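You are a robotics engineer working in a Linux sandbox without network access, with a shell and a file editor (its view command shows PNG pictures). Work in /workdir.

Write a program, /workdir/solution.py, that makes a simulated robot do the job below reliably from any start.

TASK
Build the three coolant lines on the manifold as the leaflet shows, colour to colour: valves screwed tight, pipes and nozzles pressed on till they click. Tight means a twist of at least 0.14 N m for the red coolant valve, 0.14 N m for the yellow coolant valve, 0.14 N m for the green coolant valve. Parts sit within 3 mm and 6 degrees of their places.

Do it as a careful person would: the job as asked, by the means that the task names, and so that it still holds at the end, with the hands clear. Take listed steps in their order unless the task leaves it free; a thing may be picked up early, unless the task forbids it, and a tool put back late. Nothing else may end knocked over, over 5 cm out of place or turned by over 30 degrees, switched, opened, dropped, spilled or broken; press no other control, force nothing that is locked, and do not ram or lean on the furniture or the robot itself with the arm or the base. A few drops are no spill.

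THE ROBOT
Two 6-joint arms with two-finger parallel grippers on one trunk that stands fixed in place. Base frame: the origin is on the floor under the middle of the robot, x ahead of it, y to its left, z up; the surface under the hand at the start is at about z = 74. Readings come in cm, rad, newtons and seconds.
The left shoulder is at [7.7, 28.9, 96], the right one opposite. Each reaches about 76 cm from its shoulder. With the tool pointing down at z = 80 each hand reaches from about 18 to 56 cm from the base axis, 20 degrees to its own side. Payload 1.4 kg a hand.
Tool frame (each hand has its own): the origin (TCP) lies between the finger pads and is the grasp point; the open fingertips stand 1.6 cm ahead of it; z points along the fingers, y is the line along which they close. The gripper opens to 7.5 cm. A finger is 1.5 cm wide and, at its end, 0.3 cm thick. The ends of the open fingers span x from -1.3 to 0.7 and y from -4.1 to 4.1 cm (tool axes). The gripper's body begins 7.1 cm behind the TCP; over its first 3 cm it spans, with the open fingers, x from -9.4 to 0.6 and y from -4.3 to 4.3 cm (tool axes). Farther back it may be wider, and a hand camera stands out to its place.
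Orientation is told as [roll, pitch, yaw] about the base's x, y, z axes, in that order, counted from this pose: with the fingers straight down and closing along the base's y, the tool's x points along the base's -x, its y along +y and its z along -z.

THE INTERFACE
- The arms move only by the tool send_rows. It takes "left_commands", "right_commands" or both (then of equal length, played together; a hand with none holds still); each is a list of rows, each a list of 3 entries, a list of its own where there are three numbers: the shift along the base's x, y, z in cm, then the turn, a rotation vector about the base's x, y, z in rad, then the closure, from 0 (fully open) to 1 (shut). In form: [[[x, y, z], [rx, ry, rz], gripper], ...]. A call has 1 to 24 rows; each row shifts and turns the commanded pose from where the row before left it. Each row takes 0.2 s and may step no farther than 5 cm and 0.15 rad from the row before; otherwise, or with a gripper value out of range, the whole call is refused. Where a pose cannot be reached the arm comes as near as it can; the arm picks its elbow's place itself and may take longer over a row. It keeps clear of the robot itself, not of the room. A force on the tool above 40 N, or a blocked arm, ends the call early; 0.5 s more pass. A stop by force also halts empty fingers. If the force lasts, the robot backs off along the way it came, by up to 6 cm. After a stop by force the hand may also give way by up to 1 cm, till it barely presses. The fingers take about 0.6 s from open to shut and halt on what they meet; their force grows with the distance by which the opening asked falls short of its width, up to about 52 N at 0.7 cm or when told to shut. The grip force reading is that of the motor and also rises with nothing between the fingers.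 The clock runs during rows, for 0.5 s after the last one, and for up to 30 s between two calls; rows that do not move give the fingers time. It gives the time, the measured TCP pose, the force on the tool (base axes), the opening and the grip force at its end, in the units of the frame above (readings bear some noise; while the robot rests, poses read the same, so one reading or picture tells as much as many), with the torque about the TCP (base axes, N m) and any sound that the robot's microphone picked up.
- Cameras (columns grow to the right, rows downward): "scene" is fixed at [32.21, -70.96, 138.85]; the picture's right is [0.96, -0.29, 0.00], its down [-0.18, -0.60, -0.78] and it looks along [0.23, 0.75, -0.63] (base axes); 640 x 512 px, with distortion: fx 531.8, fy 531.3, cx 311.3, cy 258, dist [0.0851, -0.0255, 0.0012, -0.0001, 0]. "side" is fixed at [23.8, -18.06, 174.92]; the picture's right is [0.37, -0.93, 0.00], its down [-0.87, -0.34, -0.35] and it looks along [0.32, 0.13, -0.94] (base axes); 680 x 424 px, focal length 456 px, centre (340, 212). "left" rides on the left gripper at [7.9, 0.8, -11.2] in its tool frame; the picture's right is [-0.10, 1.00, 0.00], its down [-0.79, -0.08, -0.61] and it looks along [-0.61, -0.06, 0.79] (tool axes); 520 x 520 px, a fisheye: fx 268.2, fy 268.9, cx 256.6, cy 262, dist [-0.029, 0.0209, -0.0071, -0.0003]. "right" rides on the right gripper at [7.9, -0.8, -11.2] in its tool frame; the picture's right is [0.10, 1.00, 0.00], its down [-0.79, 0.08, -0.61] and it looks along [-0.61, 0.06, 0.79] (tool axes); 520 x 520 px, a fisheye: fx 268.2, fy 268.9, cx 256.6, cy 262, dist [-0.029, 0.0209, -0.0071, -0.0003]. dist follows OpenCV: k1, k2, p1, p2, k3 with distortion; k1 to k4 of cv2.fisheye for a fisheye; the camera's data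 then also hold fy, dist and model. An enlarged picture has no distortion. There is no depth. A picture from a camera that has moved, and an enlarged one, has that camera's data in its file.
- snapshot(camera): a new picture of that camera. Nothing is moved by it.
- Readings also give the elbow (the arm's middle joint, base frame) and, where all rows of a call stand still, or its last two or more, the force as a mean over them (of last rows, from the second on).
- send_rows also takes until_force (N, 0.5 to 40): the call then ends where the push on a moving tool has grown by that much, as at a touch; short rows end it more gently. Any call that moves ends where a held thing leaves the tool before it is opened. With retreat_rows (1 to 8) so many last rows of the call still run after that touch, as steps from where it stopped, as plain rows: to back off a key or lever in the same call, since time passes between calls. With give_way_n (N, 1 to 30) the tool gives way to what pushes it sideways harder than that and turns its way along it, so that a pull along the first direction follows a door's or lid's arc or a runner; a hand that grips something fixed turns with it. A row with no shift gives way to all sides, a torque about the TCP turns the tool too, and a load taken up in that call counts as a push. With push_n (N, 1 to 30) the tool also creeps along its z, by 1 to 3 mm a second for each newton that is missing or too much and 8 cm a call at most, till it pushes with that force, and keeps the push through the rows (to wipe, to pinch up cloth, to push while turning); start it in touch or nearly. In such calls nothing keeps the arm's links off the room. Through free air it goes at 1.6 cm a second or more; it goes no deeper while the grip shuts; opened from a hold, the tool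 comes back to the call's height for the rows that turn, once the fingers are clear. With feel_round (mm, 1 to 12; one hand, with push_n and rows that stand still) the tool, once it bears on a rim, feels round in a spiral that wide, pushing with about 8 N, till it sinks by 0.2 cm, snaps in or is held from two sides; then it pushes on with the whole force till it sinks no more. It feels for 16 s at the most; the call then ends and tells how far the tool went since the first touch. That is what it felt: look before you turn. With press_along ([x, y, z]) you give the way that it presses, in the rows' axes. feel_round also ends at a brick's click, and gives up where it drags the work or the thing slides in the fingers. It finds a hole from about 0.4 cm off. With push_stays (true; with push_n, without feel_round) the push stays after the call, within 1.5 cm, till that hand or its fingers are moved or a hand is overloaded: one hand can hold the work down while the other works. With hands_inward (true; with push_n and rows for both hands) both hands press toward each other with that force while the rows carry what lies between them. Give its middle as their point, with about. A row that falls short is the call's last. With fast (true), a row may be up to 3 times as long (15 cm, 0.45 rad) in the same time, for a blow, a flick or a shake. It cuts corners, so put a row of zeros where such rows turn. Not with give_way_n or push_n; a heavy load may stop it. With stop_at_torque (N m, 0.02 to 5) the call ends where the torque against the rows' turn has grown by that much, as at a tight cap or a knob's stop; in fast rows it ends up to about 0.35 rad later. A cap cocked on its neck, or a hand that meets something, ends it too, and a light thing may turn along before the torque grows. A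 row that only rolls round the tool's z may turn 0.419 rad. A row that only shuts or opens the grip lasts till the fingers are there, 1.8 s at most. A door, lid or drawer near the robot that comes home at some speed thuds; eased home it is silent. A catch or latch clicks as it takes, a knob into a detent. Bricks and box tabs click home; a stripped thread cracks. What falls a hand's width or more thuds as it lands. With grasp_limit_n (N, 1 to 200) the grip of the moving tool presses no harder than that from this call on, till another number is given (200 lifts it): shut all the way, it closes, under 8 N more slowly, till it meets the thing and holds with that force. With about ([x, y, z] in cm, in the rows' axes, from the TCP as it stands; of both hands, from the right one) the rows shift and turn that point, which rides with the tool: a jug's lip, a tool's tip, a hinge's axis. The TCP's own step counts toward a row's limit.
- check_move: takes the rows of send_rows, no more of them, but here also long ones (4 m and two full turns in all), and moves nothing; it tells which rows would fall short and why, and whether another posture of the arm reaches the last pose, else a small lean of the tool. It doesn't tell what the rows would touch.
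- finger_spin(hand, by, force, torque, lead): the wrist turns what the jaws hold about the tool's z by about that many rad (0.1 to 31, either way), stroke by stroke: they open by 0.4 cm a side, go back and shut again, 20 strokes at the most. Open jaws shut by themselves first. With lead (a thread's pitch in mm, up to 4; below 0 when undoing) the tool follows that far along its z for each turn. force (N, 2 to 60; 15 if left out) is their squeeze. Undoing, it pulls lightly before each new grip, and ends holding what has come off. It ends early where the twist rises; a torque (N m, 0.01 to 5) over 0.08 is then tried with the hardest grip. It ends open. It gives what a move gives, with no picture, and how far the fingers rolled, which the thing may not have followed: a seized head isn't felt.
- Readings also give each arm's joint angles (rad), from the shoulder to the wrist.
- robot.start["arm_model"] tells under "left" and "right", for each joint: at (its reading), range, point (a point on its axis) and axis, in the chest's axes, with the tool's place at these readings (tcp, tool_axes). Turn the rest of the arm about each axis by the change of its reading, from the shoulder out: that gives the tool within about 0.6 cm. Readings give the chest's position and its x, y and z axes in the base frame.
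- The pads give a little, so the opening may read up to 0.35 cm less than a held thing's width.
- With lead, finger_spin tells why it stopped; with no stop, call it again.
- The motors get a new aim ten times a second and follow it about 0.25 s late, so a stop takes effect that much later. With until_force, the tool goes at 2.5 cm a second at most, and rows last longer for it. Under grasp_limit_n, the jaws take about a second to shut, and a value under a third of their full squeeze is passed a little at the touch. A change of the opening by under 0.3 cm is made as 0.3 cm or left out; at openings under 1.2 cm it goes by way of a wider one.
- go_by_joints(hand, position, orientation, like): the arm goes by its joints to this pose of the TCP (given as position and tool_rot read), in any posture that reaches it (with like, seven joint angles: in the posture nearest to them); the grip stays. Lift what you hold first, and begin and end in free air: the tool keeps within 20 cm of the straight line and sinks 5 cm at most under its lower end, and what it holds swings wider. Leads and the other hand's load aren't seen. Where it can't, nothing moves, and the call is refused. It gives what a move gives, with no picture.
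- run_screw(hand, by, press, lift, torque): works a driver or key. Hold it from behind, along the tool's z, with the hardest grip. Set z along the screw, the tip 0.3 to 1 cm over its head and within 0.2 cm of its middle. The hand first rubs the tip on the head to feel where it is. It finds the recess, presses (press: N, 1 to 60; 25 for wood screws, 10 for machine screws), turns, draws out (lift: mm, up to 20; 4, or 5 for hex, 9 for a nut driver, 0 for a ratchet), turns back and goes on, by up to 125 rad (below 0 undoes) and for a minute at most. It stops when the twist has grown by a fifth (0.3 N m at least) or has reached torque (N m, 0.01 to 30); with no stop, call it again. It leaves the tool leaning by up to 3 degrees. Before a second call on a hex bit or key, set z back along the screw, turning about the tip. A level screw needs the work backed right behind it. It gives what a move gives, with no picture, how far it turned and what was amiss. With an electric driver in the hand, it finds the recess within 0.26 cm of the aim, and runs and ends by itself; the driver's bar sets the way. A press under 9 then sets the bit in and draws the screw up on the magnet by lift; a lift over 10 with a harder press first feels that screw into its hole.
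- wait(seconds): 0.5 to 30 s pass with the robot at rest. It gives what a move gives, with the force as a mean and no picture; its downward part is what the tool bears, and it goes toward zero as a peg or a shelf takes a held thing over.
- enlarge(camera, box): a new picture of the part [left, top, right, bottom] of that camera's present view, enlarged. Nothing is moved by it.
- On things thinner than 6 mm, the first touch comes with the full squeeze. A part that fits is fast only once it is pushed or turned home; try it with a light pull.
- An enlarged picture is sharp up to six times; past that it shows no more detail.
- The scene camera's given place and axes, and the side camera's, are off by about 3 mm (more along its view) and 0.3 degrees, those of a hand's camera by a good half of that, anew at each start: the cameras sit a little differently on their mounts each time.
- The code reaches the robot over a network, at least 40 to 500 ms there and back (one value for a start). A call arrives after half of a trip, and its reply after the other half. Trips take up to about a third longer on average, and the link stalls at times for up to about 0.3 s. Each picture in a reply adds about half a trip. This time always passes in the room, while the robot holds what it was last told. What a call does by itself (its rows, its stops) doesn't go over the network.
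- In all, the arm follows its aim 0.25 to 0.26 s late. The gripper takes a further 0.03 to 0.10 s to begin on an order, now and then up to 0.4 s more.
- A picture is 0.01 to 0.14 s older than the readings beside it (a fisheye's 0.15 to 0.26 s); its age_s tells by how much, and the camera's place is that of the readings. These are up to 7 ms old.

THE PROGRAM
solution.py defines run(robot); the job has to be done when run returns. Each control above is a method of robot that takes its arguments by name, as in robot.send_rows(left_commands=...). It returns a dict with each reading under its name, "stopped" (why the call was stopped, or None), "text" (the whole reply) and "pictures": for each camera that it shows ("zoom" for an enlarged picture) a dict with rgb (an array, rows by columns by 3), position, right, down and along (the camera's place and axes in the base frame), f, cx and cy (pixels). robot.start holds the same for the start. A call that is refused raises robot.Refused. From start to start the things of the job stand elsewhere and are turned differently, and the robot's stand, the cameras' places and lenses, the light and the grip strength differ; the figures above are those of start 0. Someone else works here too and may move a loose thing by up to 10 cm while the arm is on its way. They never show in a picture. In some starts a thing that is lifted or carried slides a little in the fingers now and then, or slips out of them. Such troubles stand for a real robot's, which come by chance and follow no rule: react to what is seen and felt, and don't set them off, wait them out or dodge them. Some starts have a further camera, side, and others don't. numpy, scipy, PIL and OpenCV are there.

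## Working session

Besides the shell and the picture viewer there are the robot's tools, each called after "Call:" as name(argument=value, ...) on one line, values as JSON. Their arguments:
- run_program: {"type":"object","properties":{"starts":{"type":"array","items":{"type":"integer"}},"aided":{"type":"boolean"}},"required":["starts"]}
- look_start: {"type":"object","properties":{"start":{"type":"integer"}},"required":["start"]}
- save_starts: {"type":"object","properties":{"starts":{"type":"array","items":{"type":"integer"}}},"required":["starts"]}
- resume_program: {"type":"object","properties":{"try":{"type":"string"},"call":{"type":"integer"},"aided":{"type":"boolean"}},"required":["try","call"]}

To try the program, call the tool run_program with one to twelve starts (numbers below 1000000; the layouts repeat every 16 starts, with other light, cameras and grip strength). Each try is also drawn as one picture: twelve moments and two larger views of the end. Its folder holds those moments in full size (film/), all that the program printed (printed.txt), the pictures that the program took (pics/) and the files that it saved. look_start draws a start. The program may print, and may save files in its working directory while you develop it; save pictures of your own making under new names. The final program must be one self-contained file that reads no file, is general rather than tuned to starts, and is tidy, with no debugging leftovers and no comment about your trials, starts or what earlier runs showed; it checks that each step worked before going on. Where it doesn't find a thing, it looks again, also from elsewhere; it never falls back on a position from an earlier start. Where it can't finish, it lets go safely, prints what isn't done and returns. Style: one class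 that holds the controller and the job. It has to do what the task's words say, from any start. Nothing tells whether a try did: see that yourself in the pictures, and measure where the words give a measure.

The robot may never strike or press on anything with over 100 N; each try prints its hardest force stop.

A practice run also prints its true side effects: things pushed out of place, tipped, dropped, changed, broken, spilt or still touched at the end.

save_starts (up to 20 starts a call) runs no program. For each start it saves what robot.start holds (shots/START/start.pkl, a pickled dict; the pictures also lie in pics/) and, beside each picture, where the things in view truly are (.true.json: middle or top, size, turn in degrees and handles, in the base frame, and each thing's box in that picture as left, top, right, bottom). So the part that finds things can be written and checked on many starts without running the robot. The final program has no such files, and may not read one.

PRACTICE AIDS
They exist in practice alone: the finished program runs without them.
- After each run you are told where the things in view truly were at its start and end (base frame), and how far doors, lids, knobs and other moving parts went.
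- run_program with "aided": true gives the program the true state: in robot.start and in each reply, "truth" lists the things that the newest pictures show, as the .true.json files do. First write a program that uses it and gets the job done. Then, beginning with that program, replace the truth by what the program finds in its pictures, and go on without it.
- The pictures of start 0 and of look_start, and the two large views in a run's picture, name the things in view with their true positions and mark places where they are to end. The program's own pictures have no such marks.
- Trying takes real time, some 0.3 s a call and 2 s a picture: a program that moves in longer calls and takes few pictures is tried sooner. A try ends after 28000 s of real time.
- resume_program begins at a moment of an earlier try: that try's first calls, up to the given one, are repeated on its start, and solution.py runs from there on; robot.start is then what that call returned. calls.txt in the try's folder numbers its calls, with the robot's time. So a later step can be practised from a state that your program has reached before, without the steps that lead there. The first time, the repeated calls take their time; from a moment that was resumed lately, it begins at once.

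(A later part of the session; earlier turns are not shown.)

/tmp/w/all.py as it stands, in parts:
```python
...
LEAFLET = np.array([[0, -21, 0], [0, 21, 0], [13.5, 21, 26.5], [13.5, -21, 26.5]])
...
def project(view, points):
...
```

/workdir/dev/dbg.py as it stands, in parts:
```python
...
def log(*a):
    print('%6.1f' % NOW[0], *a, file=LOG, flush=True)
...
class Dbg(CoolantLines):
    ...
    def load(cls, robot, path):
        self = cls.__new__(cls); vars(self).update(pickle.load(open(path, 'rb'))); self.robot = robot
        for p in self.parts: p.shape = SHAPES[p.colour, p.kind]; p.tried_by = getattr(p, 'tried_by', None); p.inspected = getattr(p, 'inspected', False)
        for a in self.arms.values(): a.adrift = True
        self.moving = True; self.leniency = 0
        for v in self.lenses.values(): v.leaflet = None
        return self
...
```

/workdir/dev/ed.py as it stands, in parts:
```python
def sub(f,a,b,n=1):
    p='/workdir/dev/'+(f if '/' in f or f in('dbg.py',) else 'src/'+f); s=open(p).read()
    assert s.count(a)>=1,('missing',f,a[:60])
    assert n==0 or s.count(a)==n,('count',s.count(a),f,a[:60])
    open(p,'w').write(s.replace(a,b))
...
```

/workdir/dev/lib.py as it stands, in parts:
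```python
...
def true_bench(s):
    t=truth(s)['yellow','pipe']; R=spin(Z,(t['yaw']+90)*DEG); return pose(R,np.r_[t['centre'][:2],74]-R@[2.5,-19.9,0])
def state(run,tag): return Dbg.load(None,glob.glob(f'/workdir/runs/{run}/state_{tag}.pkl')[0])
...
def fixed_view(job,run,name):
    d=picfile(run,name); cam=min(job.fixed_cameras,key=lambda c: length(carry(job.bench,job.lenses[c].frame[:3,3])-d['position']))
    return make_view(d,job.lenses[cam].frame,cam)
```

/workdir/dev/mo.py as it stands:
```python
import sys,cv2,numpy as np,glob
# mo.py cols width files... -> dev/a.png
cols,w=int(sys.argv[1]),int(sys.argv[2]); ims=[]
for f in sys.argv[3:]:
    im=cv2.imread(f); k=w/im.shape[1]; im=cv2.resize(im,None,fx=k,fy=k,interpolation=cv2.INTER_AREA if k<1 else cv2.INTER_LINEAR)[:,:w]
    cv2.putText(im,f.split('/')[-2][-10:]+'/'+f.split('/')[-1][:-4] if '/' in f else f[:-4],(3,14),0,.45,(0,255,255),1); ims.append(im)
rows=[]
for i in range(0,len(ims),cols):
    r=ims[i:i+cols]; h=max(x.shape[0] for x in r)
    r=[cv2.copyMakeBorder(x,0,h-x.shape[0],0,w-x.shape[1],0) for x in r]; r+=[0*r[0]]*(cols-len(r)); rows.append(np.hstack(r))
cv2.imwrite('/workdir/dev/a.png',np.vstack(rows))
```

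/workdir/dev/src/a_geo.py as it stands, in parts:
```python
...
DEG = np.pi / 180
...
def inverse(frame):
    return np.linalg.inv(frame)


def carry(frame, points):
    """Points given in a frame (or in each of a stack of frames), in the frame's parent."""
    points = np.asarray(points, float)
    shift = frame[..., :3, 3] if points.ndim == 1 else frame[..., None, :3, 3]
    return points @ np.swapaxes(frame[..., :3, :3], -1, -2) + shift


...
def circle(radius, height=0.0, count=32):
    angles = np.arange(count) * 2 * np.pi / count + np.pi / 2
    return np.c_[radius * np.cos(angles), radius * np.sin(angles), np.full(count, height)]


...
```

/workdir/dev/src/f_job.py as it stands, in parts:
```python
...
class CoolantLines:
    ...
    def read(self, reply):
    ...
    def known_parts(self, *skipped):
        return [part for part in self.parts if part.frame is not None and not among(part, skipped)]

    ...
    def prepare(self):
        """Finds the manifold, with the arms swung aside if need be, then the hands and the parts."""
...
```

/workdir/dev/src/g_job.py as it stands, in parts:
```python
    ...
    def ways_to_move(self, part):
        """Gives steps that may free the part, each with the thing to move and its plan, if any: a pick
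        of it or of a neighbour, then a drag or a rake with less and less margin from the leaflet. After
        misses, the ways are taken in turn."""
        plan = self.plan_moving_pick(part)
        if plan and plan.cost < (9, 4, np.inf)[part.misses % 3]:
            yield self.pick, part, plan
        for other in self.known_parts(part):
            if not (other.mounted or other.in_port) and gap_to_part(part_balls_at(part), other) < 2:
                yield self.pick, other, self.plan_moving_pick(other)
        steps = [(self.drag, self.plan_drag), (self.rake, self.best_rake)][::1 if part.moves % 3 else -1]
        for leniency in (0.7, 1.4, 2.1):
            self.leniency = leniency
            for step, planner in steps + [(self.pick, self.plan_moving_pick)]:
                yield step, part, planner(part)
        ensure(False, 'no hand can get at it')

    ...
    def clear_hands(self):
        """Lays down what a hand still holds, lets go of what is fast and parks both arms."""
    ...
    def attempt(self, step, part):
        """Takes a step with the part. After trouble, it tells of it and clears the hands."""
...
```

Call:
run_program(starts=[243,259,275,291,255,253])

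```text
start 243: the program ran to its end; ended at 239 s after 154 calls; force stops 0; side effects: none; picture: runs/067_start243/film.png
truly, at the start (base frame, cm): red coolant valve middle [44.3, -27.6, 75.2], turned -139.0 degrees; short jointed pipe middle [2.7, -53.1, 75.2], turned -112.0 degrees; red needle nozzle middle [48.1, 2.9, 74.9], turned 111.0 degrees; yellow coolant valve middle [58.3, -23.6, 75.2], turned -40.0 degrees; long jointed pipe middle [21.3, -53.0, 81.1], turned -135.0 degrees; yellow wide nozzle middle [42.4, -8.3, 75.1], turned 145.0 degrees; green coolant valve middle [73.6, -37.7, 75.2], turned -85.0 degrees; medium jointed pipe middle [16.6, -57.6, 80.1], turned -135.0 degrees; green shower nozzle middle [35.3, -49.9, 75.4], turned -88.0 degrees; leaflet middle [52.1, -55.4, 87.3], turned -134.0 degrees
truly, at the end (base frame, cm): red coolant valve middle [44.3, -27.6, 75.2], turned -139.0 degrees; short jointed pipe middle [2.7, -53.1, 75.2], turned -112.0 degrees; red needle nozzle middle [48.1, 2.9, 74.9], turned 111.0 degrees; yellow coolant valve middle [58.3, -23.6, 75.2], turned -40.0 degrees; long jointed pipe middle [21.3, -53.0, 81.1], turned -135.0 degrees; yellow wide nozzle middle [42.4, -8.3, 75.1], turned 145.0 degrees; green coolant valve middle [72.7, -36.6, 75.2], turned -110.0 degrees; medium jointed pipe middle [16.6, -57.6, 80.1], turned -135.0 degrees; green shower nozzle middle [35.3, -49.9, 75.4], turned -88.0 degrees; leaflet middle [51.8, -55.2, 87.3], turned -133.0 degrees
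pickable

start 259: the program ran to its end; ended at 151 s after 117 calls; force stops 0; side effects: coolant set leaflet is still touched; picture: runs/067_start259/film.png
truly, at the start (base frame, cm): red coolant valve middle [44.3, -27.6, 75.2], turned -139.0 degrees; short jointed pipe middle [2.7, -53.1, 75.2], turned -112.0 degrees; red needle nozzle middle [48.1, 2.9, 74.9], turned 111.0 degrees; yellow coolant valve middle [58.3, -23.6, 75.2], turned -40.0 degrees; long jointed pipe middle [21.3, -53.0, 81.1], turned -135.0 degrees; yellow wide nozzle middle [42.4, -8.3, 75.1], turned 145.0 degrees; green coolant valve middle [73.6, -37.7, 75.2], turned -85.0 degrees; medium jointed pipe middle [16.6, -57.6, 80.1], turned -135.0 degrees; green shower nozzle middle [35.3, -49.9, 75.4], turned -88.0 degrees; leaflet middle [52.1, -55.4, 87.3], turned -134.0 degrees
truly, at the end (base frame, cm): red coolant valve middle [44.3, -27.6, 75.2], turned -139.0 degrees; short jointed pipe middle [2.7, -53.1, 75.2], turned -112.0 degrees; red needle nozzle middle [48.1, 2.9, 74.9], turned 111.0 degrees; yellow coolant valve middle [58.3, -23.6, 75.2], turned -40.0 degrees; long jointed pipe middle [21.3, -53.0, 81.1], turned -135.0 degrees; yellow wide nozzle middle [42.4, -8.3, 75.1], turned 145.0 degrees; green coolant valve middle [72.5, -36.2, 75.2], turned -100.0 degrees; medium jointed pipe middle [16.6, -57.6, 80.1], turned -135.0 degrees; green shower nozzle middle [35.3, -49.9, 75.4], turned -88.0 degrees; leaflet middle [51.9, -55.3, 87.3], turned -133.0 degrees
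pickable

start 275: the program ran to its end; ended at 169 s after 115 calls; force stops 0; side effects: none; picture: runs/067_start275/film.png
truly, at the start (base frame, cm): red coolant valve middle [44.3, -27.6, 75.2], turned -139.0 degrees; short jointed pipe middle [2.7, -53.1, 75.2], turned -112.0 degrees; red needle nozzle middle [48.1, 2.9, 74.9], turned 111.0 degrees; yellow coolant valve middle [58.3, -23.6, 75.2], turned -40.0 degrees; long jointed pipe middle [21.3, -53.0, 81.1], turned -135.0 degrees; yellow wide nozzle middle [42.4, -8.3, 75.1], turned 145.0 degrees; green coolant valve middle [73.6, -37.7, 75.2], turned -85.0 degrees; medium jointed pipe middle [16.6, -57.6, 80.1], turned -135.0 degrees; green shower nozzle middle [35.3, -49.9, 75.4], turned -88.0 degrees; leaflet middle [52.1, -55.4, 87.3], turned -134.0 degrees
truly, at the end (base frame, cm): red coolant valve middle [44.3, -27.6, 75.2], turned -139.0 degrees; short jointed pipe middle [2.7, -53.1, 75.2], turned -112.0 degrees; red needle nozzle middle [48.1, 2.9, 74.9], turned 111.0 degrees; yellow coolant valve middle [58.3, -23.6, 75.2], turned -40.0 degrees; long jointed pipe middle [21.3, -53.0, 81.1], turned -135.0 degrees; yellow wide nozzle middle [42.4, -8.3, 75.1], turned 145.0 degrees; green coolant valve middle [70.1, -33.6, 75.1], turned -109.0 degrees; medium jointed pipe middle [16.6, -57.6, 80.1], turned -135.0 degrees; green shower nozzle middle [35.3, -49.9, 75.4], turned -88.0 degrees; leaflet middle [52.0, -55.5, 87.3], turned -134.0 degrees
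pickable

start 291: the program ran to its end; ended at 158 s after 115 calls; force stops 0; side effects: coolant set leaflet is still touched; picture: runs/067_start291/film.png
truly, at the start (base frame, cm): red coolant valve middle [44.3, -27.6, 75.2], turned -139.0 degrees; short jointed pipe middle [2.7, -53.1, 75.2], turned -112.0 degrees; red needle nozzle middle [48.1, 2.9, 74.9], turned 111.0 degrees; yellow coolant valve middle [58.3, -23.6, 75.2], turned -40.0 degrees; long jointed pipe middle [21.3, -53.0, 81.1], turned -135.0 degrees; yellow wide nozzle middle [42.4, -8.3, 75.1], turned 145.0 degrees; green coolant valve middle [73.6, -37.7, 75.2], turned -85.0 degrees; medium jointed pipe middle [16.6, -57.6, 80.1], turned -135.0 degrees; green shower nozzle middle [35.3, -49.9, 75.4], turned -88.0 degrees; leaflet middle [52.1, -55.4, 87.3], turned -134.0 degrees
truly, at the end (base frame, cm): red coolant valve middle [44.3, -27.6, 75.2], turned -139.0 degrees; short jointed pipe middle [2.7, -53.1, 75.2], turned -112.0 degrees; red needle nozzle middle [48.1, 2.9, 74.9], turned 111.0 degrees; yellow coolant valve middle [58.3, -23.6, 75.2], turned -40.0 degrees; long jointed pipe middle [21.3, -53.0, 81.1], turned -135.0 degrees; yellow wide nozzle middle [42.4, -8.3, 75.1], turned 145.0 degrees; green coolant valve middle [72.8, -36.6, 75.2], turned -104.0 degrees; medium jointed pipe middle [16.6, -57.6, 80.1], turned -135.0 degrees; green shower nozzle middle [35.3, -49.9, 75.4], turned -88.0 degrees; leaflet middle [51.8, -55.4, 87.3], turned -134.0 degrees
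pickable

start 255: the program ran to its end; ended at 126 s after 77 calls; force stops 0; side effects: none; picture: runs/067_start255/film.png
truly, at the start (base frame, cm): red coolant valve middle [58.4, -8.5, 75.2], turned -152.0 degrees; short jointed pipe middle [59.2, -28.1, 75.2], turned -94.0 degrees; red needle nozzle middle [57.2, 13.2, 74.9], turned -103.0 degrees; yellow coolant valve middle [46.8, 16.9, 75.2], turned -19.0 degrees; long jointed pipe middle [52.5, -27.4, 81.1], turned -90.0 degrees; yellow wide nozzle middle [45.6, 30.9, 75.1], turned 92.0 degrees; green coolant valve middle [58.3, 24.4, 75.2], turned 165.0 degrees; medium jointed pipe middle [52.5, -34.0, 80.1], turned -90.0 degrees; green shower nozzle middle [56.8, -19.0, 75.3], turned 32.0 degrees
truly, at the end (base frame, cm): red coolant valve middle [58.4, -8.5, 75.2], turned -152.0 degrees; short jointed pipe middle [59.2, -28.1, 75.2], turned -94.0 degrees; red needle nozzle middle [57.2, 13.2, 74.9], turned -103.0 degrees; yellow coolant valve middle [46.8, 16.9, 75.2], turned -19.0 degrees; long jointed pipe middle [52.5, -27.4, 81.1], turned -90.0 degrees; yellow wide nozzle middle [45.6, 30.9, 75.1], turned 92.0 degrees; green coolant valve middle [58.3, 24.4, 75.2], turned 165.0 degrees; medium jointed pipe middle [52.5, -34.0, 80.1], turned -90.0 degrees; green shower nozzle middle [56.8, -19.0, 75.3], turned 32.0 degrees
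pickable

start 253: the program ran to its end; ended at 172 s after 116 calls; force stops 0; side effects: none; picture: runs/067_start253/film.png
truly, at the start (base frame, cm): red coolant valve middle [54.0, 32.6, 75.2], turned -147.0 degrees; short jointed pipe middle [42.9, -44.1, 75.2], turned -52.0 degrees; red needle nozzle middle [58.1, 3.2, 74.9], turned 61.0 degrees; yellow coolant valve middle [77.4, 21.8, 75.2], turned 176.0 degrees; long jointed pipe middle [52.5, -27.4, 81.1], turned -90.0 degrees; yellow wide nozzle middle [32.9, 7.5, 75.1], turned 2.0 degrees; green coolant valve middle [47.7, 22.8, 75.5], turned 169.0 degrees; medium jointed pipe middle [52.5, -34.0, 80.1], turned -90.0 degrees; green shower nozzle middle [61.7, -15.8, 75.4], turned 98.0 degrees
truly, at the end (base frame, cm): red coolant valve middle [54.0, 32.6, 75.2], turned -147.0 degrees; short jointed pipe middle [42.9, -44.1, 75.2], turned -52.0 degrees; red needle nozzle middle [58.1, 3.2, 74.9], turned 61.0 degrees; yellow coolant valve middle [68.9, 26.6, 75.2], turned -168.0 degrees; long jointed pipe middle [52.5, -27.4, 81.1], turned -90.0 degrees; yellow wide nozzle middle [32.9, 7.5, 75.1], turned 2.0 degrees; green coolant valve middle [47.7, 22.8, 75.5], turned 169.0 degrees; medium jointed pipe middle [52.5, -34.0, 80.1], turned -90.0 degrees; green shower nozzle middle [61.7, -15.8, 75.4], turned 98.0 degrees; leaflet middle [77.9, -7.3, 87.3], turned -87.0 degrees
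pickable
```

```bash
cd /workdir; for s in 243 259 275 291 253; do echo == $s; grep -A100 STEP runs/067_start$s/log.txt | grep -v "measure\|SAVED\|settle\|recognise" | cut -c1-230; done; python3 - <<'E'
exec(open('/workdir/dev/lib.py').read())
B=inverse(true_bench(243)); print(carry(B,np.array([52.1,-55.4,87.3])))
E
```

```text
== 243
 122.5 STEP green valve [28.36 28.01  1.46] head -131 slope 1 sc 0.92 70.86274131357646
 122.5 DRAG green valve [28.36 28.01  1.46] head -131 slope 1 sc 0.92 len 0.7 right cost 4.2 open 5.6 w 3.8 foot [-1.58  1.54  3.02] slant -41 lean 54 q [-0. 82. 35. 15. 25.  4.]
 146.1 check_place [ 0.04 -0.07  0.52] green valve [28.39 27.95  1.97] head -131 slope -1 sc 0.70
 146.1 replan right cost 3.7 open 5.5 w 3.7 foot [-1.78  1.41  2.58] slant -44 lean 56 q [ 0. 83. 34. 14. 26. -1.]
 154.0 check_place [ 0.19  0.14 -0.18] green valve [28.58 28.09  1.8 ] head -131 slope -1 sc 0.69
 154.0 replan right cost 4.3 open 4.7 w 2.9 foot [-2.62  1.72  3.44] slant -46 lean 54 q [ 0. 82. 35. 18. 28.  5.]
 173.6 shut 2.4
 174.9 later 2.4
 182.5 check_place [ 0.06 -0.05 -0.15] green valve [26.65 28.04  1.65] head -141 slope -0 sc 0.77
 182.5 dragged green valve [26.65 28.04  1.65] head -141 slope -0 sc 0.77
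 182.5 DRAG green valve [26.65 28.04  1.65] head -141 slope -0 sc 0.77 len 0.7 right cost 2.0 open 5.6 w 3.8 foot [-1.72  1.34  2.72] slant -41 lean 53 q [ 0. 79. 40. 15. 26. 12.]
 199.3 check_place [-0.02  0.    0.04] green valve [26.63 28.04  1.69] head -141 slope -0 sc 0.81
 199.3 replan right cost 2.4 open 5.5 w 3.7 foot [-1.55  1.3   2.74] slant -40 lean 53 q [ 0. 79. 40. 15. 26. 10.]
 208.0 check_place [ 0.07  0.02 -0.05] green valve [26.7  28.05  1.63] head -142 slope -0 sc 0.71
 208.0 replan right cost 2.4 open 5.5 w 3.7 foot [-1.73  1.32  3.08] slant -41 lean 53 q [ 1. 78. 42. 14. 27. 11.]
 226.0 shut 3.27
 227.3 later 3.27
 234.1 check_place [ 0.35  0.2  -0.04] green valve [27.05 28.26  1.59] head -155 slope 1 sc 0.79
 234.1 dragged green valve [27.05 28.26  1.59] head -155 slope 1 sc 0.79
 234.1 PICKABLE green valve [27.05 28.26  1.59] head -155 slope 1 sc 0.79 right cost 7.0 open 3.2 w 2.3 foot [-3.18  0.    4.84] slant -40 lean 53 q [ 4. 80. 38. 19. 33. -2.]
 234.1 TROUBLE pickable
== 259
  99.3 STEP green valve [28.41 28.07  1.3 ] head -131 slope 1 sc 0.92 70.88222231916025
  99.3 DRAG green valve [28.41 28.07  1.3 ] head -131 slope 1 sc 0.92 len 0.7 right cost 2.6 open 5.7 w 3.9 foot [-1.44  1.67  2.73] slant -37 lean 52 q [-3. 81. 37. 15. 18. 13.]
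 119.1 check_place [-0.04  0.01 -0.  ] green valve [28.37 28.08  1.3 ] head -130 slope -0 sc 0.79
 119.1 replan right cost 2.8 open 5.8 w 4.0 foot [-1.49  1.72  3.03] slant -38 lean 53 q [-2. 79. 41. 12. 19. 13.]
 124.9 check_place [-0.01  0.02 -0.05] green valve [28.36 28.1   1.25] head -130 slope 0 sc 0.80
 124.9 replan right cost 2.6 open 5.8 w 4.0 foot [-1.47  1.71  3.02] slant -38 lean 52 q [-3. 79. 40. 13. 18. 14.]
 140.6 shut 3.42
 141.6 later 3.42
 148.1 check_place [ 0.32  0.34 -0.  ] green valve [26.69 28.44  1.25] head -146 slope 1 sc 0.84
 148.1 dragged green valve [26.69 28.44  1.25] head -146 slope 1 sc 0.84
 148.1 PICKABLE green valve [26.69 28.44  1.25] head -146 slope 1 sc 0.84 right cost 6.2 open 5.0 w 3.2 foot [-1.93  0.42  3.35] slant -40 lean 50 q [-1. 76. 46. 11. 15. -3.]
 148.1 TROUBLE pickable
== 275
 110.0 STEP green valve [28.29 28.08  1.58] head -131 slope 1 sc 0.91 70.79231574116612
 110.0 DRAG green valve [28.29 28.08  1.58] head -131 slope 1 sc 0.91 len 0.7 right cost 2.4 open 5.8 w 4.0 foot [-1.49  1.85  2.98] slant -35 lean 53 q [-2. 79. 40. 14. 22. 19.]
 131.4 check_place [-0.02 -0.01 -0.05] green valve [28.28 28.07  1.52] head -130 slope -1 sc 0.74
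 131.4 replan right cost 2.6 open 5.8 w 4.0 foot [-1.43  1.81  2.76] slant -36 lean 53 q [-2. 79. 41. 12. 20. 17.]
 138.5 check_place [-0.01  0.03  0.03] green valve [28.26 28.1   1.55] head -131 slope -3 sc 0.74
 138.5 replan right cost 2.6 open 4.8 w 3.0 foot [-1.78  0.95  2.73] slant -44 lean 52 q [-2. 80. 39. 13. 15.  3.]
 155.1 shut 2.33
 156.2 later 2.33
 165.1 check_place [ 0.72  0.47 -0.13] green valve [22.98 28.57  1.42] head -147 slope -4 sc 0.84
 165.1 dragged green valve [22.98 28.57  1.42] head -147 slope -4 sc 0.84
 165.1 PICKABLE green valve [22.98 28.57  1.42] head -147 slope -4 sc 0.84 right cost 4.1 open 4.8 w 3.0 foot [-1.15  0.33  1.26] slant -50 lean 44 q [-2. 79. 37. 24.  7.  7.]
 165.1 TROUBLE pickable
== 291
 103.2 STEP green valve [28.41 28.11  1.48] head -131 slope 1 sc 0.92 71.51212638855293
 103.2 DRAG green valve [28.41 28.11  1.48] head -131 slope 1 sc 0.92 len 0.7 right cost 2.5 open 5.7 w 3.9 foot [-1.53  1.7   2.98] slant -37 lean 53 q [-2. 78. 41. 12. 20. 13.]
 123.3 check_place [-0.03 -0.01 -0.04] green valve [28.38 28.1   1.44] head -130 slope -0 sc 0.79
 123.3 replan right cost 2.6 open 5.7 w 3.9 foot [-1.68  1.61  2.7 ] slant -40 lean 52 q [-3. 80. 37. 15. 17. 10.]
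 130.4 check_place [-0.04  0.09 -0.05] green valve [28.34 28.18  1.39] head -131 slope 0 sc 0.75
 130.4 replan right cost 2.2 open 5.7 w 3.9 foot [-1.56  1.66  2.67] slant -38 lean 52 q [-3. 79. 40. 13. 18. 13.]
 145.8 shut 3.6
 146.9 later 3.6
 154.1 check_place [0.67 0.26 0.04] green valve [27.01 28.45  1.43] head -150 slope 1 sc 0.81
 154.1 dragged green valve [27.01 28.45  1.43] head -150 slope 1 sc 0.81
 154.1 PICKABLE green valve [27.01 28.45  1.43] head -150 slope 1 sc 0.81 right cost 4.8 open 5.0 w 3.2 foot [-1.93  0.42  3.35] slant -40 lean 51 q [-1. 77. 42. 15. 19. -0.]
 154.1 TROUBLE pickable
== 253
 115.8 STEP yellow valve [27.77 29.35  1.73] head 86 slope -7 sc 0.90 75.46211154602926
 115.8 DRAG yellow valve [27.77 29.35  1.73] head 86 slope -7 sc 0.90 len 0.7 left cost 5.4 open 4.2 w 2.4 foot [-0.44 -0.77  1.33] slant -72 lean 62 q [-7. 83. 40. -3. 18. 53.]
 131.8 check_place [-0.06  0.06 -0.05] yellow valve [27.7  29.41  1.68] head 86 slope -0 sc 0.77
 131.8 replan left cost 7.8 open 4.7 w 2.9 foot [-0.57 -1.05  1.57] slant -65 lean 61 q [-6. 84. 37. -0. 20. 52.]
 138.7 check_place [-0.    0.01 -0.  ] yellow valve [27.7  29.42  1.67] head 86 slope 0 sc 0.76
 138.7 replan left cost 7.6 open 4.4 w 2.6 foot [-0.39 -0.92  1.5 ] slant -65 lean 61 q [-6. 84. 36.  1. 18. 48.]
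 155.6 shut 2.35
 156.9 later 2.38
 167.7 check_place [-0.72  0.35 -0.17] yellow valve [19.18 34.27  1.51] head 102 slope 1 sc 0.78
 167.7 dragged yellow valve [19.18 34.27  1.51] head 102 slope 1 sc 0.78
 167.7 PICKABLE yellow valve [19.18 34.27  1.51] head 102 slope 1 sc 0.78 left cost 3.5 open 7.4 w 5.6 foot [ 0.  -2.8  0.7] slant 132 lean 40 q [ -5.  72.  47.  22. -11. -15.]
 167.7 TROUBLE pickable
[25.98  0.18 13.3 ]
```

```bash
cd /workdir/dev; python3 - <<'E'
exec(open('/workdir/dev/ed.py').read())
sub('g_job.py', "(0.7, 1.4, 2.1)", "(0.3, 1.1, 2.0)")
E
cat > x43.py <<'E'
@guarded
def run(robot):
    job = Dbg(robot); job.prepare(); log('leaflet', job.leaflet[:3, 3], np.arctan2(job.leaflet[1,0], job.leaflet[0,0])/DEG)
    part = max(job.known_parts(), key=job.remoteness)
    for k in range(4):
        if not part.handy: job.attempt(job.handy_pick, part)
    job.clear_hands()
E
./mk.sh x43.py
```

```text
(no output)
```

Call:
run_program(starts=[243,259,291,307,323,263])

```text
start 243: the program ran to its end; ended at 262 s after 166 calls; force stops 0; side effects: none; picture: runs/068_start243/film.png
truly, at the start (base frame, cm): red coolant valve middle [44.3, -27.6, 75.2], turned -139.0 degrees; short jointed pipe middle [2.7, -53.1, 75.2], turned -112.0 degrees; red needle nozzle middle [48.1, 2.9, 74.9], turned 111.0 degrees; yellow coolant valve middle [58.3, -23.6, 75.2], turned -40.0 degrees; long jointed pipe middle [21.3, -53.0, 81.1], turned -135.0 degrees; yellow wide nozzle middle [42.4, -8.3, 75.1], turned 145.0 degrees; green coolant valve middle [73.6, -37.7, 75.2], turned -85.0 degrees; medium jointed pipe middle [16.6, -57.6, 80.1], turned -135.0 degrees; green shower nozzle middle [35.3, -49.9, 75.4], turned -88.0 degrees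; leaflet middle [52.1, -55.4, 87.3], turned -134.0 degrees
truly, at the end (base frame, cm): red coolant valve middle [44.3, -27.6, 75.2], turned -139.0 degrees; short jointed pipe middle [2.7, -53.1, 75.2], turned -112.0 degrees; red needle nozzle middle [48.1, 2.9, 74.9], turned 111.0 degrees; yellow coolant valve middle [58.3, -23.6, 75.2], turned -40.0 degrees; long jointed pipe middle [21.3, -53.0, 81.1], turned -135.0 degrees; yellow wide nozzle middle [42.4, -8.3, 75.1], turned 145.0 degrees; green coolant valve middle [19.7, -72.9, 75.2], turned -92.0 degrees; medium jointed pipe middle [16.6, -57.6, 80.1], turned -135.0 degrees; green shower nozzle middle [35.3, -49.9, 75.4], turned -88.0 degrees

start 259: the program ran to its end; ended at 543 s after 429 calls; force stops 0; side effects: none; picture: runs/068_start259/film.png
truly, at the start (base frame, cm): red coolant valve middle [44.3, -27.6, 75.2], turned -139.0 degrees; short jointed pipe middle [2.7, -53.1, 75.2], turned -112.0 degrees; red needle nozzle middle [48.1, 2.9, 74.9], turned 111.0 degrees; yellow coolant valve middle [58.3, -23.6, 75.2], turned -40.0 degrees; long jointed pipe middle [21.3, -53.0, 81.1], turned -135.0 degrees; yellow wide nozzle middle [42.4, -8.3, 75.1], turned 145.0 degrees; green coolant valve middle [73.6, -37.7, 75.2], turned -85.0 degrees; medium jointed pipe middle [16.6, -57.6, 80.1], turned -135.0 degrees; green shower nozzle middle [35.3, -49.9, 75.4], turned -88.0 degrees; leaflet middle [52.1, -55.4, 87.3], turned -134.0 degrees
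truly, at the end (base frame, cm): red coolant valve middle [43.4, -26.8, 75.2], turned -144.0 degrees; red needle nozzle middle [48.1, 2.9, 74.9], turned 111.0 degrees; yellow coolant valve middle [58.3, -23.6, 75.2], turned -40.0 degrees; long jointed pipe middle [15.7, -48.4, 75.6], turned -133.0 degrees; yellow wide nozzle middle [42.4, -8.3, 75.1], turned 145.0 degrees; green coolant valve middle [72.0, -40.0, 75.2], turned -111.0 degrees; medium jointed pipe middle [13.1, -52.5, 75.6], turned -148.0 degrees; green shower nozzle middle [29.3, -52.7, 75.4], turned 121.0 degrees; leaflet middle [-11.1, -56.1, 77.9], turned 173.0 degrees
The green valve: it can not be gripped as it lies.
The green valve: it could not be laid handily.
The green valve: it can not be gripped as it lies.
The green valve: it can not be gripped as it lies.

start 291: the program ran to its end; ended at 221 s after 161 calls; force stops 0; side effects: none; picture: runs/068_start291/film.png
truly, at the start (base frame, cm): red coolant valve middle [44.3, -27.6, 75.2], turned -139.0 degrees; short jointed pipe middle [2.7, -53.1, 75.2], turned -112.0 degrees; red needle nozzle middle [48.1, 2.9, 74.9], turned 111.0 degrees; yellow coolant valve middle [58.3, -23.6, 75.2], turned -40.0 degrees; long jointed pipe middle [21.3, -53.0, 81.1], turned -135.0 degrees; yellow wide nozzle middle [42.4, -8.3, 75.1], turned 145.0 degrees; green coolant valve middle [73.6, -37.7, 75.2], turned -85.0 degrees; medium jointed pipe middle [16.6, -57.6, 80.1], turned -135.0 degrees; green shower nozzle middle [35.3, -49.9, 75.4], turned -88.0 degrees; leaflet middle [52.1, -55.4, 87.3], turned -134.0 degrees
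truly, at the end (base frame, cm): red coolant valve middle [44.3, -27.6, 75.2], turned -139.0 degrees; short jointed pipe middle [2.7, -53.1, 75.2], turned -112.0 degrees; red needle nozzle middle [48.1, 2.9, 74.9], turned 111.0 degrees; yellow coolant valve middle [58.3, -23.6, 75.2], turned -40.0 degrees; long jointed pipe middle [21.3, -53.0, 81.1], turned -135.0 degrees; yellow wide nozzle middle [42.4, -8.3, 75.1], turned 145.0 degrees; green coolant valve middle [29.2, -11.5, 75.2], turned 30.0 degrees; medium jointed pipe middle [16.6, -57.6, 80.1], turned -135.0 degrees; green shower nozzle middle [35.3, -49.9, 75.4], turned -88.0 degrees

start 307: the program ran to its end; ended at 227 s after 187 calls; force stops 0; side effects: none; picture: runs/068_start307/film.png
truly, at the start (base frame, cm): red coolant valve middle [44.3, -27.6, 75.2], turned -139.0 degrees; short jointed pipe middle [2.7, -53.1, 75.2], turned -112.0 degrees; red needle nozzle middle [48.1, 2.9, 74.9], turned 111.0 degrees; yellow coolant valve middle [58.3, -23.6, 75.2], turned -40.0 degrees; long jointed pipe middle [21.3, -53.0, 81.1], turned -135.0 degrees; yellow wide nozzle middle [42.4, -8.3, 75.1], turned 145.0 degrees; green coolant valve middle [73.6, -37.7, 75.2], turned -85.0 degrees; medium jointed pipe middle [16.6, -57.6, 80.1], turned -135.0 degrees; green shower nozzle middle [35.3, -49.9, 75.4], turned -88.0 degrees; leaflet middle [52.1, -55.4, 87.3], turned -134.0 degrees
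truly, at the end (base frame, cm): red coolant valve middle [44.3, -27.6, 75.2], turned -139.0 degrees; short jointed pipe middle [2.7, -53.1, 75.2], turned -112.0 degrees; red needle nozzle middle [48.1, 2.9, 74.9], turned 111.0 degrees; yellow coolant valve middle [58.3, -23.6, 75.2], turned -40.0 degrees; long jointed pipe middle [21.3, -53.0, 81.1], turned -135.0 degrees; yellow wide nozzle middle [42.4, -8.3, 75.1], turned 145.0 degrees; green coolant valve middle [25.2, -3.5, 75.2], turned 46.0 degrees; medium jointed pipe middle [16.6, -57.6, 80.1], turned -135.0 degrees; green shower nozzle middle [35.3, -49.9, 75.4], turned -88.0 degrees

start 323: the program ran to its end; ended at 262 s after 159 calls; force stops 0; side effects: none; picture: runs/068_start323/film.png
truly, at the start (base frame, cm): red coolant valve middle [44.3, -27.6, 75.2], turned -139.0 degrees; short jointed pipe middle [2.7, -53.1, 75.2], turned -112.0 degrees; red needle nozzle middle [48.1, 2.9, 74.9], turned 111.0 degrees; yellow coolant valve middle [58.3, -23.6, 75.2], turned -40.0 degrees; long jointed pipe middle [21.3, -53.0, 81.1], turned -135.0 degrees; yellow wide nozzle middle [42.4, -8.3, 75.1], turned 145.0 degrees; green coolant valve middle [73.6, -37.7, 75.2], turned -85.0 degrees; medium jointed pipe middle [16.6, -57.6, 80.1], turned -135.0 degrees; green shower nozzle middle [35.3, -49.9, 75.4], turned -88.0 degrees; leaflet middle [52.1, -55.4, 87.3], turned -134.0 degrees
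truly, at the end (base frame, cm): red coolant valve middle [44.3, -27.6, 75.2], turned -139.0 degrees; short jointed pipe middle [2.7, -53.1, 75.2], turned -112.0 degrees; red needle nozzle middle [48.1, 2.9, 74.9], turned 111.0 degrees; yellow coolant valve middle [58.3, -23.6, 75.2], turned -40.0 degrees; long jointed pipe middle [21.3, -53.0, 81.1], turned -135.0 degrees; yellow wide nozzle middle [42.4, -8.3, 75.1], turned 145.0 degrees; green coolant valve middle [26.6, -9.9, 75.2], turned 27.0 degrees; medium jointed pipe middle [16.6, -57.6, 80.1], turned -135.0 degrees; green shower nozzle middle [35.3, -49.9, 75.4], turned -88.0 degrees

start 263: the program ran to its end; ended at 244 s after 184 calls; force stops 0; side effects: none; picture: runs/068_start263/film.png
truly, at the start (base frame, cm): red coolant valve middle [55.0, 7.3, 75.5], turned 74.0 degrees; short jointed pipe middle [47.2, -31.0, 75.6], turned 106.0 degrees; red needle nozzle middle [34.9, 18.5, 74.9], turned -122.0 degrees; yellow coolant valve middle [79.3, 23.6, 75.2], turned -13.0 degrees; long jointed pipe middle [52.5, -27.4, 81.1], turned -90.0 degrees; yellow wide nozzle middle [67.9, 26.3, 75.1], turned -76.0 degrees; green coolant valve middle [68.6, 17.7, 75.2], turned -120.0 degrees; medium jointed pipe middle [52.5, -34.0, 80.1], turned -90.0 degrees; green shower nozzle middle [58.4, 24.9, 75.4], turned -128.0 degrees
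truly, at the end (base frame, cm): red coolant valve middle [55.0, 7.3, 75.5], turned 74.0 degrees; short jointed pipe middle [47.2, -31.0, 75.6], turned 106.0 degrees; red needle nozzle middle [34.9, 18.5, 74.9], turned -122.0 degrees; yellow coolant valve middle [23.0, -13.3, 75.2], turned 137.0 degrees; long jointed pipe middle [52.5, -27.4, 81.1], turned -90.0 degrees; yellow wide nozzle middle [67.9, 26.3, 75.1], turned -76.0 degrees; green coolant valve middle [68.6, 17.7, 75.2], turned -120.0 degrees; medium jointed pipe middle [52.5, -34.0, 80.1], turned -90.0 degrees; green shower nozzle middle [58.4, 24.9, 75.4], turned -128.0 degrees
```

```bash
cd /workdir; grep -h "^ *[0-9.]* leaflet" runs/068_*/log.txt; grep -A200 STEP runs/068_start259/log.txt | grep -v "SAVED\|settle\|recognise" | cut -c1-200 | head -60
```

```text
 126.4 leaflet [16.5   0.25  0.  ] 1.3214285714285714
 105.2 leaflet [18.  -0.5  0. ] 1.2499999999999998
 108.9 leaflet [18.25 -1.75 -0.  ] -1.25
 110.8 leaflet [18.   -0.25 -0.  ] -0.6250000000000001
 122.4 leaflet [18.25 -1.    0.  ] 0.6250000000000001
 129.5 leaflet [18.   -0.25  0.  ] 0.0
 105.2 STEP 1 handy_pick green valve [28.41 28.08  1.29] head -131 slope 1 sc 0.92 cpu 34
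 105.2 DRAG green valve [28.41 28.08  1.29] head -131 slope 1 sc 0.92 len 0.3 right cost 3.4 open 5.8 w 4.0 foot [-1.4   1.86  2.82] slant -36 lean 53 q [-2. 82. 35. 16. 22. 18.]
 125.7 measure right ['right', 'side', 'scene'] True fix 0.0 0.0 own 0.51 hand [-0.19  0.04 -0.65 -0.45  0.88 -0.04] [('green', 'valve', np.float64(177.0), np.float64(0.69))]
 125.7 check_place [-0.07  0.02  0.02] green valve [28.34 28.1   1.31] head -130 slope 0 sc 0.80
 125.7 replan right cost 3.4 open 5.9 w 4.1 foot [-1.33  1.99  2.94] slant -35 lean 53 q [-2. 80. 37. 16. 24. 23.]
 132.2 measure right ['right', 'side', 'scene'] True fix 0.0 0.0 own 0.59 hand [ 0.01  0.02  0.03  0.03 -0.05 -0.07] [('green', 'valve', np.float64(163.0), np.float64(0.68))]
 132.2 check_place [ 0.05  0.02 -0.03] green valve [28.39 28.11  1.28] head -130 slope 0 sc 0.81
 132.2 replan right cost 3.5 open 5.8 w 4.0 foot [-1.49  1.91  2.95] slant -38 lean 52 q [-2. 83. 32. 19. 24. 19.]
 146.8 shut 2.37
 153.2 measure right ['right', 'side', 'scene'] False fix 0.0 0.0 own 0.06 hand [-0.18 -0.05 -0.   -0.14  0.2   0.11] [('green', 'valve', np.float64(17.0), np.float64(0.07))]
 153.2 check_place [ 1.09  0.07 -0.01] green valve [27.55 27.66  1.27] head -155 slope 1 sc 0.87
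 153.2 dragged green valve [27.55 27.66  1.27] head -155 slope 1 sc 0.87
 153.2 PICK green valve [27.55 27.66  1.27] head -155 slope 1 sc 0.87 len 0 right cost 6.5 open 5.0 w 3.2 foot [-1.93  0.42  3.35] slant -40 lean 51 q [-1. 81. 35. 19. 23.  4.]
 168.2 measure right ['right', 'side', 'scene'] True fix 0.0 0.0 own 0.75 hand [ 0.01  0.08 -0.05  0.07 -0.1   0.05] [('green', 'valve', np.float64(191.0), np.float64(0.79))]
 168.2 check_place [ 0.02 -0.06  0.05] green valve [27.57 27.6   1.32] head -155 slope 1 sc 0.85
 168.2 replan right cost 7.4 open 4.1 w 3.2 foot [-1.93  0.42  3.  ] slant -40 lean 50 q [-1. 82. 32. 21. 22.  3.]
 172.2 measure right ['right', 'side', 'scene'] True fix 0.0 0.0 own 0.84 hand [ 0.01  0.    0.04 -0.03  0.05 -0.04] [('green', 'valve', np.float64(125.0), np.float64(0.82))]
 172.2 check_place [ 0.05  0.09 -0.08] green valve [27.61 27.69  1.24] head -155 slope 2 sc 0.80
 172.2 replan None
 172.2 TROUBLE green valve RuntimeError('it can not be gripped as it lies')
 183.6 STEP 2 handy_pick green valve [27.61 27.69  1.24] head -155 slope 2 sc 0.80 cpu 58
 184.6 rake plan right cost -7.5 stroke 5.00 way [-0.26 -0.97] tip [-1.18  1.39  1.55] lean 59 [  4.  79.  43.   6.  31. -16.]
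 184.6 RAKE green valve [27.61 27.69  1.24] head -155 slope 2 sc 0.80 len 0.3
 206.6 shut 0.0
 218.3 measure right ['right', 'side', 'scene'] True fix 0.0 0.0 own 0.77 hand [ 0.08  0.06  0.02 -0.04  0.12  0.13] [('green', 'valve', np.float64(249.0), np.float64(0.81))]
 218.3 check_place [-0.05 -0.05 -0.04] green valve [27.57 27.64  1.2 ] head -155 slope 2 sc 0.91
 229.6 measure right ['right', 'side', 'scene'] False fix 0.0 0.0 own 0.58 hand [ 0.06 -0.29 -0.24 -0.49  0.23 -0.11] [('green', 'valve', np.float64(55.0), np.float64(0.23))]
 229.6 check_place [0.7  2.55 0.02] green valve [27.49 27.29  1.22] head -141 slope 1 sc 0.89
 229.6 raked green valve [27.49 27.29  1.22] head -141 slope 1 sc 0.89
 229.6 DRAG green valve [27.49 27.29  1.22] head -141 slope 1 sc 0.89 len 0.3 right cost 3.8 open 5.7 w 3.9 foot [-1.43  1.65  2.9 ] slant -38 lean 53 q [-0. 81. 35. 19. 30. 20.]
 252.2 measure right ['right', 'side', 'scene'] True fix 0.0 0.0 own 0.45 hand [ 0.01  0.   -0.05 -0.17  0.21  0.04] [('green', 'valve', np.float64(182.0), np.float64(0.64))]
 252.2 check_place [0.08 0.03 0.08] green valve [27.57 27.32  1.3 ] head -141 slope -0 sc 0.80
 252.2 replan right cost 3.8 open 5.7 w 3.9 foot [-1.47  1.71  2.5 ] slant -39 lean 52 q [-1. 83. 32. 21. 29. 22.]
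 258.4 measure right ['right', 'side', 'scene'] False fix 0.0 0.0 own 0.36 hand [ 0.01 -0.03 -0.01 -0.09  0.07 -0.04] [('green', 'valve', np.float64(95.0), np.float64(0.53))]
 258.4 check_place [-0.03  0.05  0.  ] green valve [27.54 27.37  1.31] head -141 slope 1 sc 0.78
 258.4 replan right cost 3.6 open 5.8 w 4.0 foot [-1.51  1.72  2.66] slant -38 lean 53 q [-0. 82. 35. 19. 29. 23.]
 273.1 shut 3.33
 278.8 measure right ['right', 'side', 'scene'] False fix 0.0 0.0 own 0.49 hand [-0.07 -0.06 -0.03 -0.01  0.03  0.01] [('green', 'valve', np.float64(112.0), np.float64(0.49))]
 278.8 check_place [0.39 0.15 0.13] green valve [27.92 27.52  1.44] head -164 slope 1 sc 0.70
 278.8 dragged green valve [27.92 27.52  1.44] head -164 slope 1 sc 0.70
 278.8 DRAG green valve [27.92 27.52  1.44] head -164 slope 1 sc 0.70 len 0.3 right cost 1.9 open 5.2 w 3.4 foot [-1.56  0.76  3.19] slant -35 lean 53 q [-1. 79. 39. 15. 28. 22.]
 291.6 measure right ['right', 'side', 'scene'] True fix 0.0 0.0 own 0.67 hand [-0.01 -0.01  0.04 -0.02  0.    0.05] [('green', 'valve', np.float64(233.0), np.float64(0.79))]
 291.6 check_place [ 0.31 -0.05 -0.13] green valve [28.24 27.47  1.31] head -163 slope 1 sc 0.85
 291.6 replan right cost 2.5 open 5.2 w 3.4 foot [-1.78  0.73  3.15] slant -37 lean 52 q [-1. 83. 32. 21. 27. 20.]
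 297.1 measure right ['right', 'side', 'scene'] True fix 0.0 0.0 own 0.77 hand [-0.01 -0.03  0.   -0.05  0.07  0.03] [('green', 'valve', np.float64(175.0), np.float64(0.84))]
 297.1 check_place [ 0.07  0.06 -0.04] green valve [28.3  27.53  1.27] head -163 slope 2 sc 0.86
 297.1 replan right cost 2.6 open 5.2 w 3.4 foot [-1.97  0.97  3.62] slant -35 lean 52 q [-1. 79. 39. 17. 28. 26.]
 311.1 shut 3.42
 316.8 measure right ['right', 'side', 'scene'] True fix 0.0 0.0 own 0.76 hand [ 0.02 -0.05 -0.04 -0.02  0.13  0.04] [('green', 'valve', np.float64(230.0), np.float64(0.82))]
 316.8 check_place [-0.13 -0.16  0.05] green valve [28.17 27.37  1.32] head -164 slope 1 sc 0.85
 316.8 dragged green valve [28.17 27.37  1.32] head -164 slope 1 sc 0.85
 316.8 DRAG green valve [28.17 27.37  1.32] head -164 slope 1 sc 0.85 len 0.3 right cost 2.5 open 5.0 w 3.2 foot [-1.68  0.43  3.44] slant -36 lean 54 q [-1. 81. 37. 16. 28. 11.]
 330.9 measure right ['right', 'side', 'scene'] True fix 0.0 0.0 own 0.73 hand [ 0.03 -0.03 -0.    0.08 -0.11 -0.  ] [('green', 'valve', np.float64(194.0), np.float64(0.78))]
 330.9 check_place [-0.04 -0.06 -0.02] green valve [28.13 27.3   1.3 ] head -164 slope 1 sc 0.85
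 330.9 replan right cost 2.7 open 5.0 w 3.2 foot [-1.51  0.46  3.43] slant -35 lean 54 q [-1. 81. 36. 16. 28. 12.]
 336.7 measure right ['right', 'side', 'scene'] True fix 0.0 0.0 own 0.73 hand [ 0.02 -0.04 -0.    0.09 -0.03  0.02] [('green', 'valve', np.float64(166.0), np.float64(0.78))]
 336.7 check_place [ 0.05  0.03 -0.02] green valve [28.18 27.33  1.28] head -164 slope 1 sc 0.84
 336.7 replan right cost 3.0 open 5.2 w 3.4 foot [-2.02  0.86  3.45] slant -37 lean 52 q [-1. 82. 32. 22. 29. 23.]
 349.3 shut 3.3
 355.0 measure right ['right', 'side', 'scene'] True fix 0.0 0.0 own 0.74 hand [ 0.02 -0.05 -0.01 -0.04  0.04  0.1 ] [('green', 'valve', np.float64(189.0), np.float64(0.79))]
```

View /workdir/runs/068_start259/film.png

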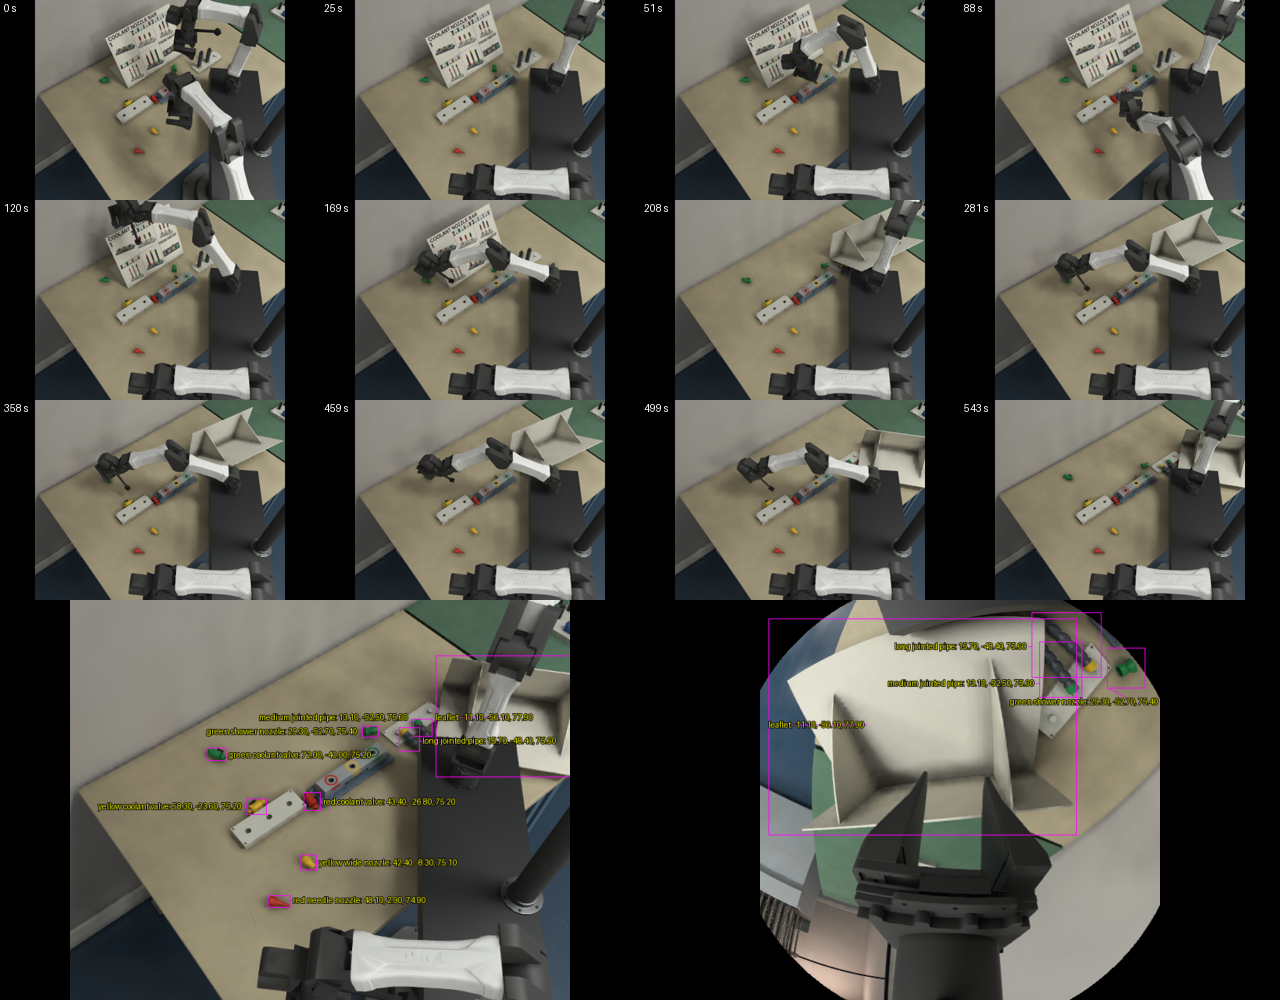

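```bash
cd /workdir/dev; grep -h -A8 '"leaflet"' ../shots/243/pics/000_scene.true.json | python3 -c "
import sys,json
for t in json.load(open('/workdir/shots/243/pics/000_scene.true.json'))['things']:
    if 'leaf' in t['name']: print(t)"
cat > t43.py <<'E'
exec(open('/workdir/dev/lib.py').read())
ims = []
for run in ('068_start243', '068_start259'):
    job = state(run, '01')
    names = sorted(os.path.basename(f)[:-4] for f in glob.glob(f'/workdir/runs/{run}/pics/0[0-2]?_s*.png'))
    print(names)
    for c in job.fixed_cameras:
        n = [x for x in names if c in x][2]; v = fixed_view(job, run, n)
        P = project(v, carry(job.leaflet, np.vstack([np.linspace(a, b, 30) for a, b in zip(LEAFLET, np.roll(LEAFLET, -1, 0))])))
        k = 3; im = cv2.resize(np.uint8(v.image[:, :, ::-1]), None, fx=k, fy=k, interpolation=cv2.INTER_CUBIC)
        for u in P: cv2.circle(im, tuple(int(x) for x in np.rint((u + 0.5) * k)), 1, (0, 0, 255), -1)
        lo = np.maximum(P.min(0) - 25, 0).astype(int) * k; hi = (P.max(0) + 25).astype(int) * k
        cv2.imwrite(f'/tmp/w/l{len(ims)}.png', im[lo[1]:hi[1], lo[0]:hi[0]]); ims.append(0)
E
python3 t43.py; python3 mo.py 2 800 /tmp/w/l[0-3].png
```

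```text
{'name': 'leaflet', 'centre': [52.1, -55.4, 87.3], 'size': [42.0, 19.3, 26.5], 'yaw': -134.0, 'tilt': 0, 'foot_top_z': [74.0, 100.5], 'box': [163, 4, 335, 234]}
['000_scene', '000_side', '001_side', '002_scene', '012_side', '013_scene', '016_side']
['000_scene', '000_side', '001_side', '002_scene', '012_side', '013_scene', '016_side']
```

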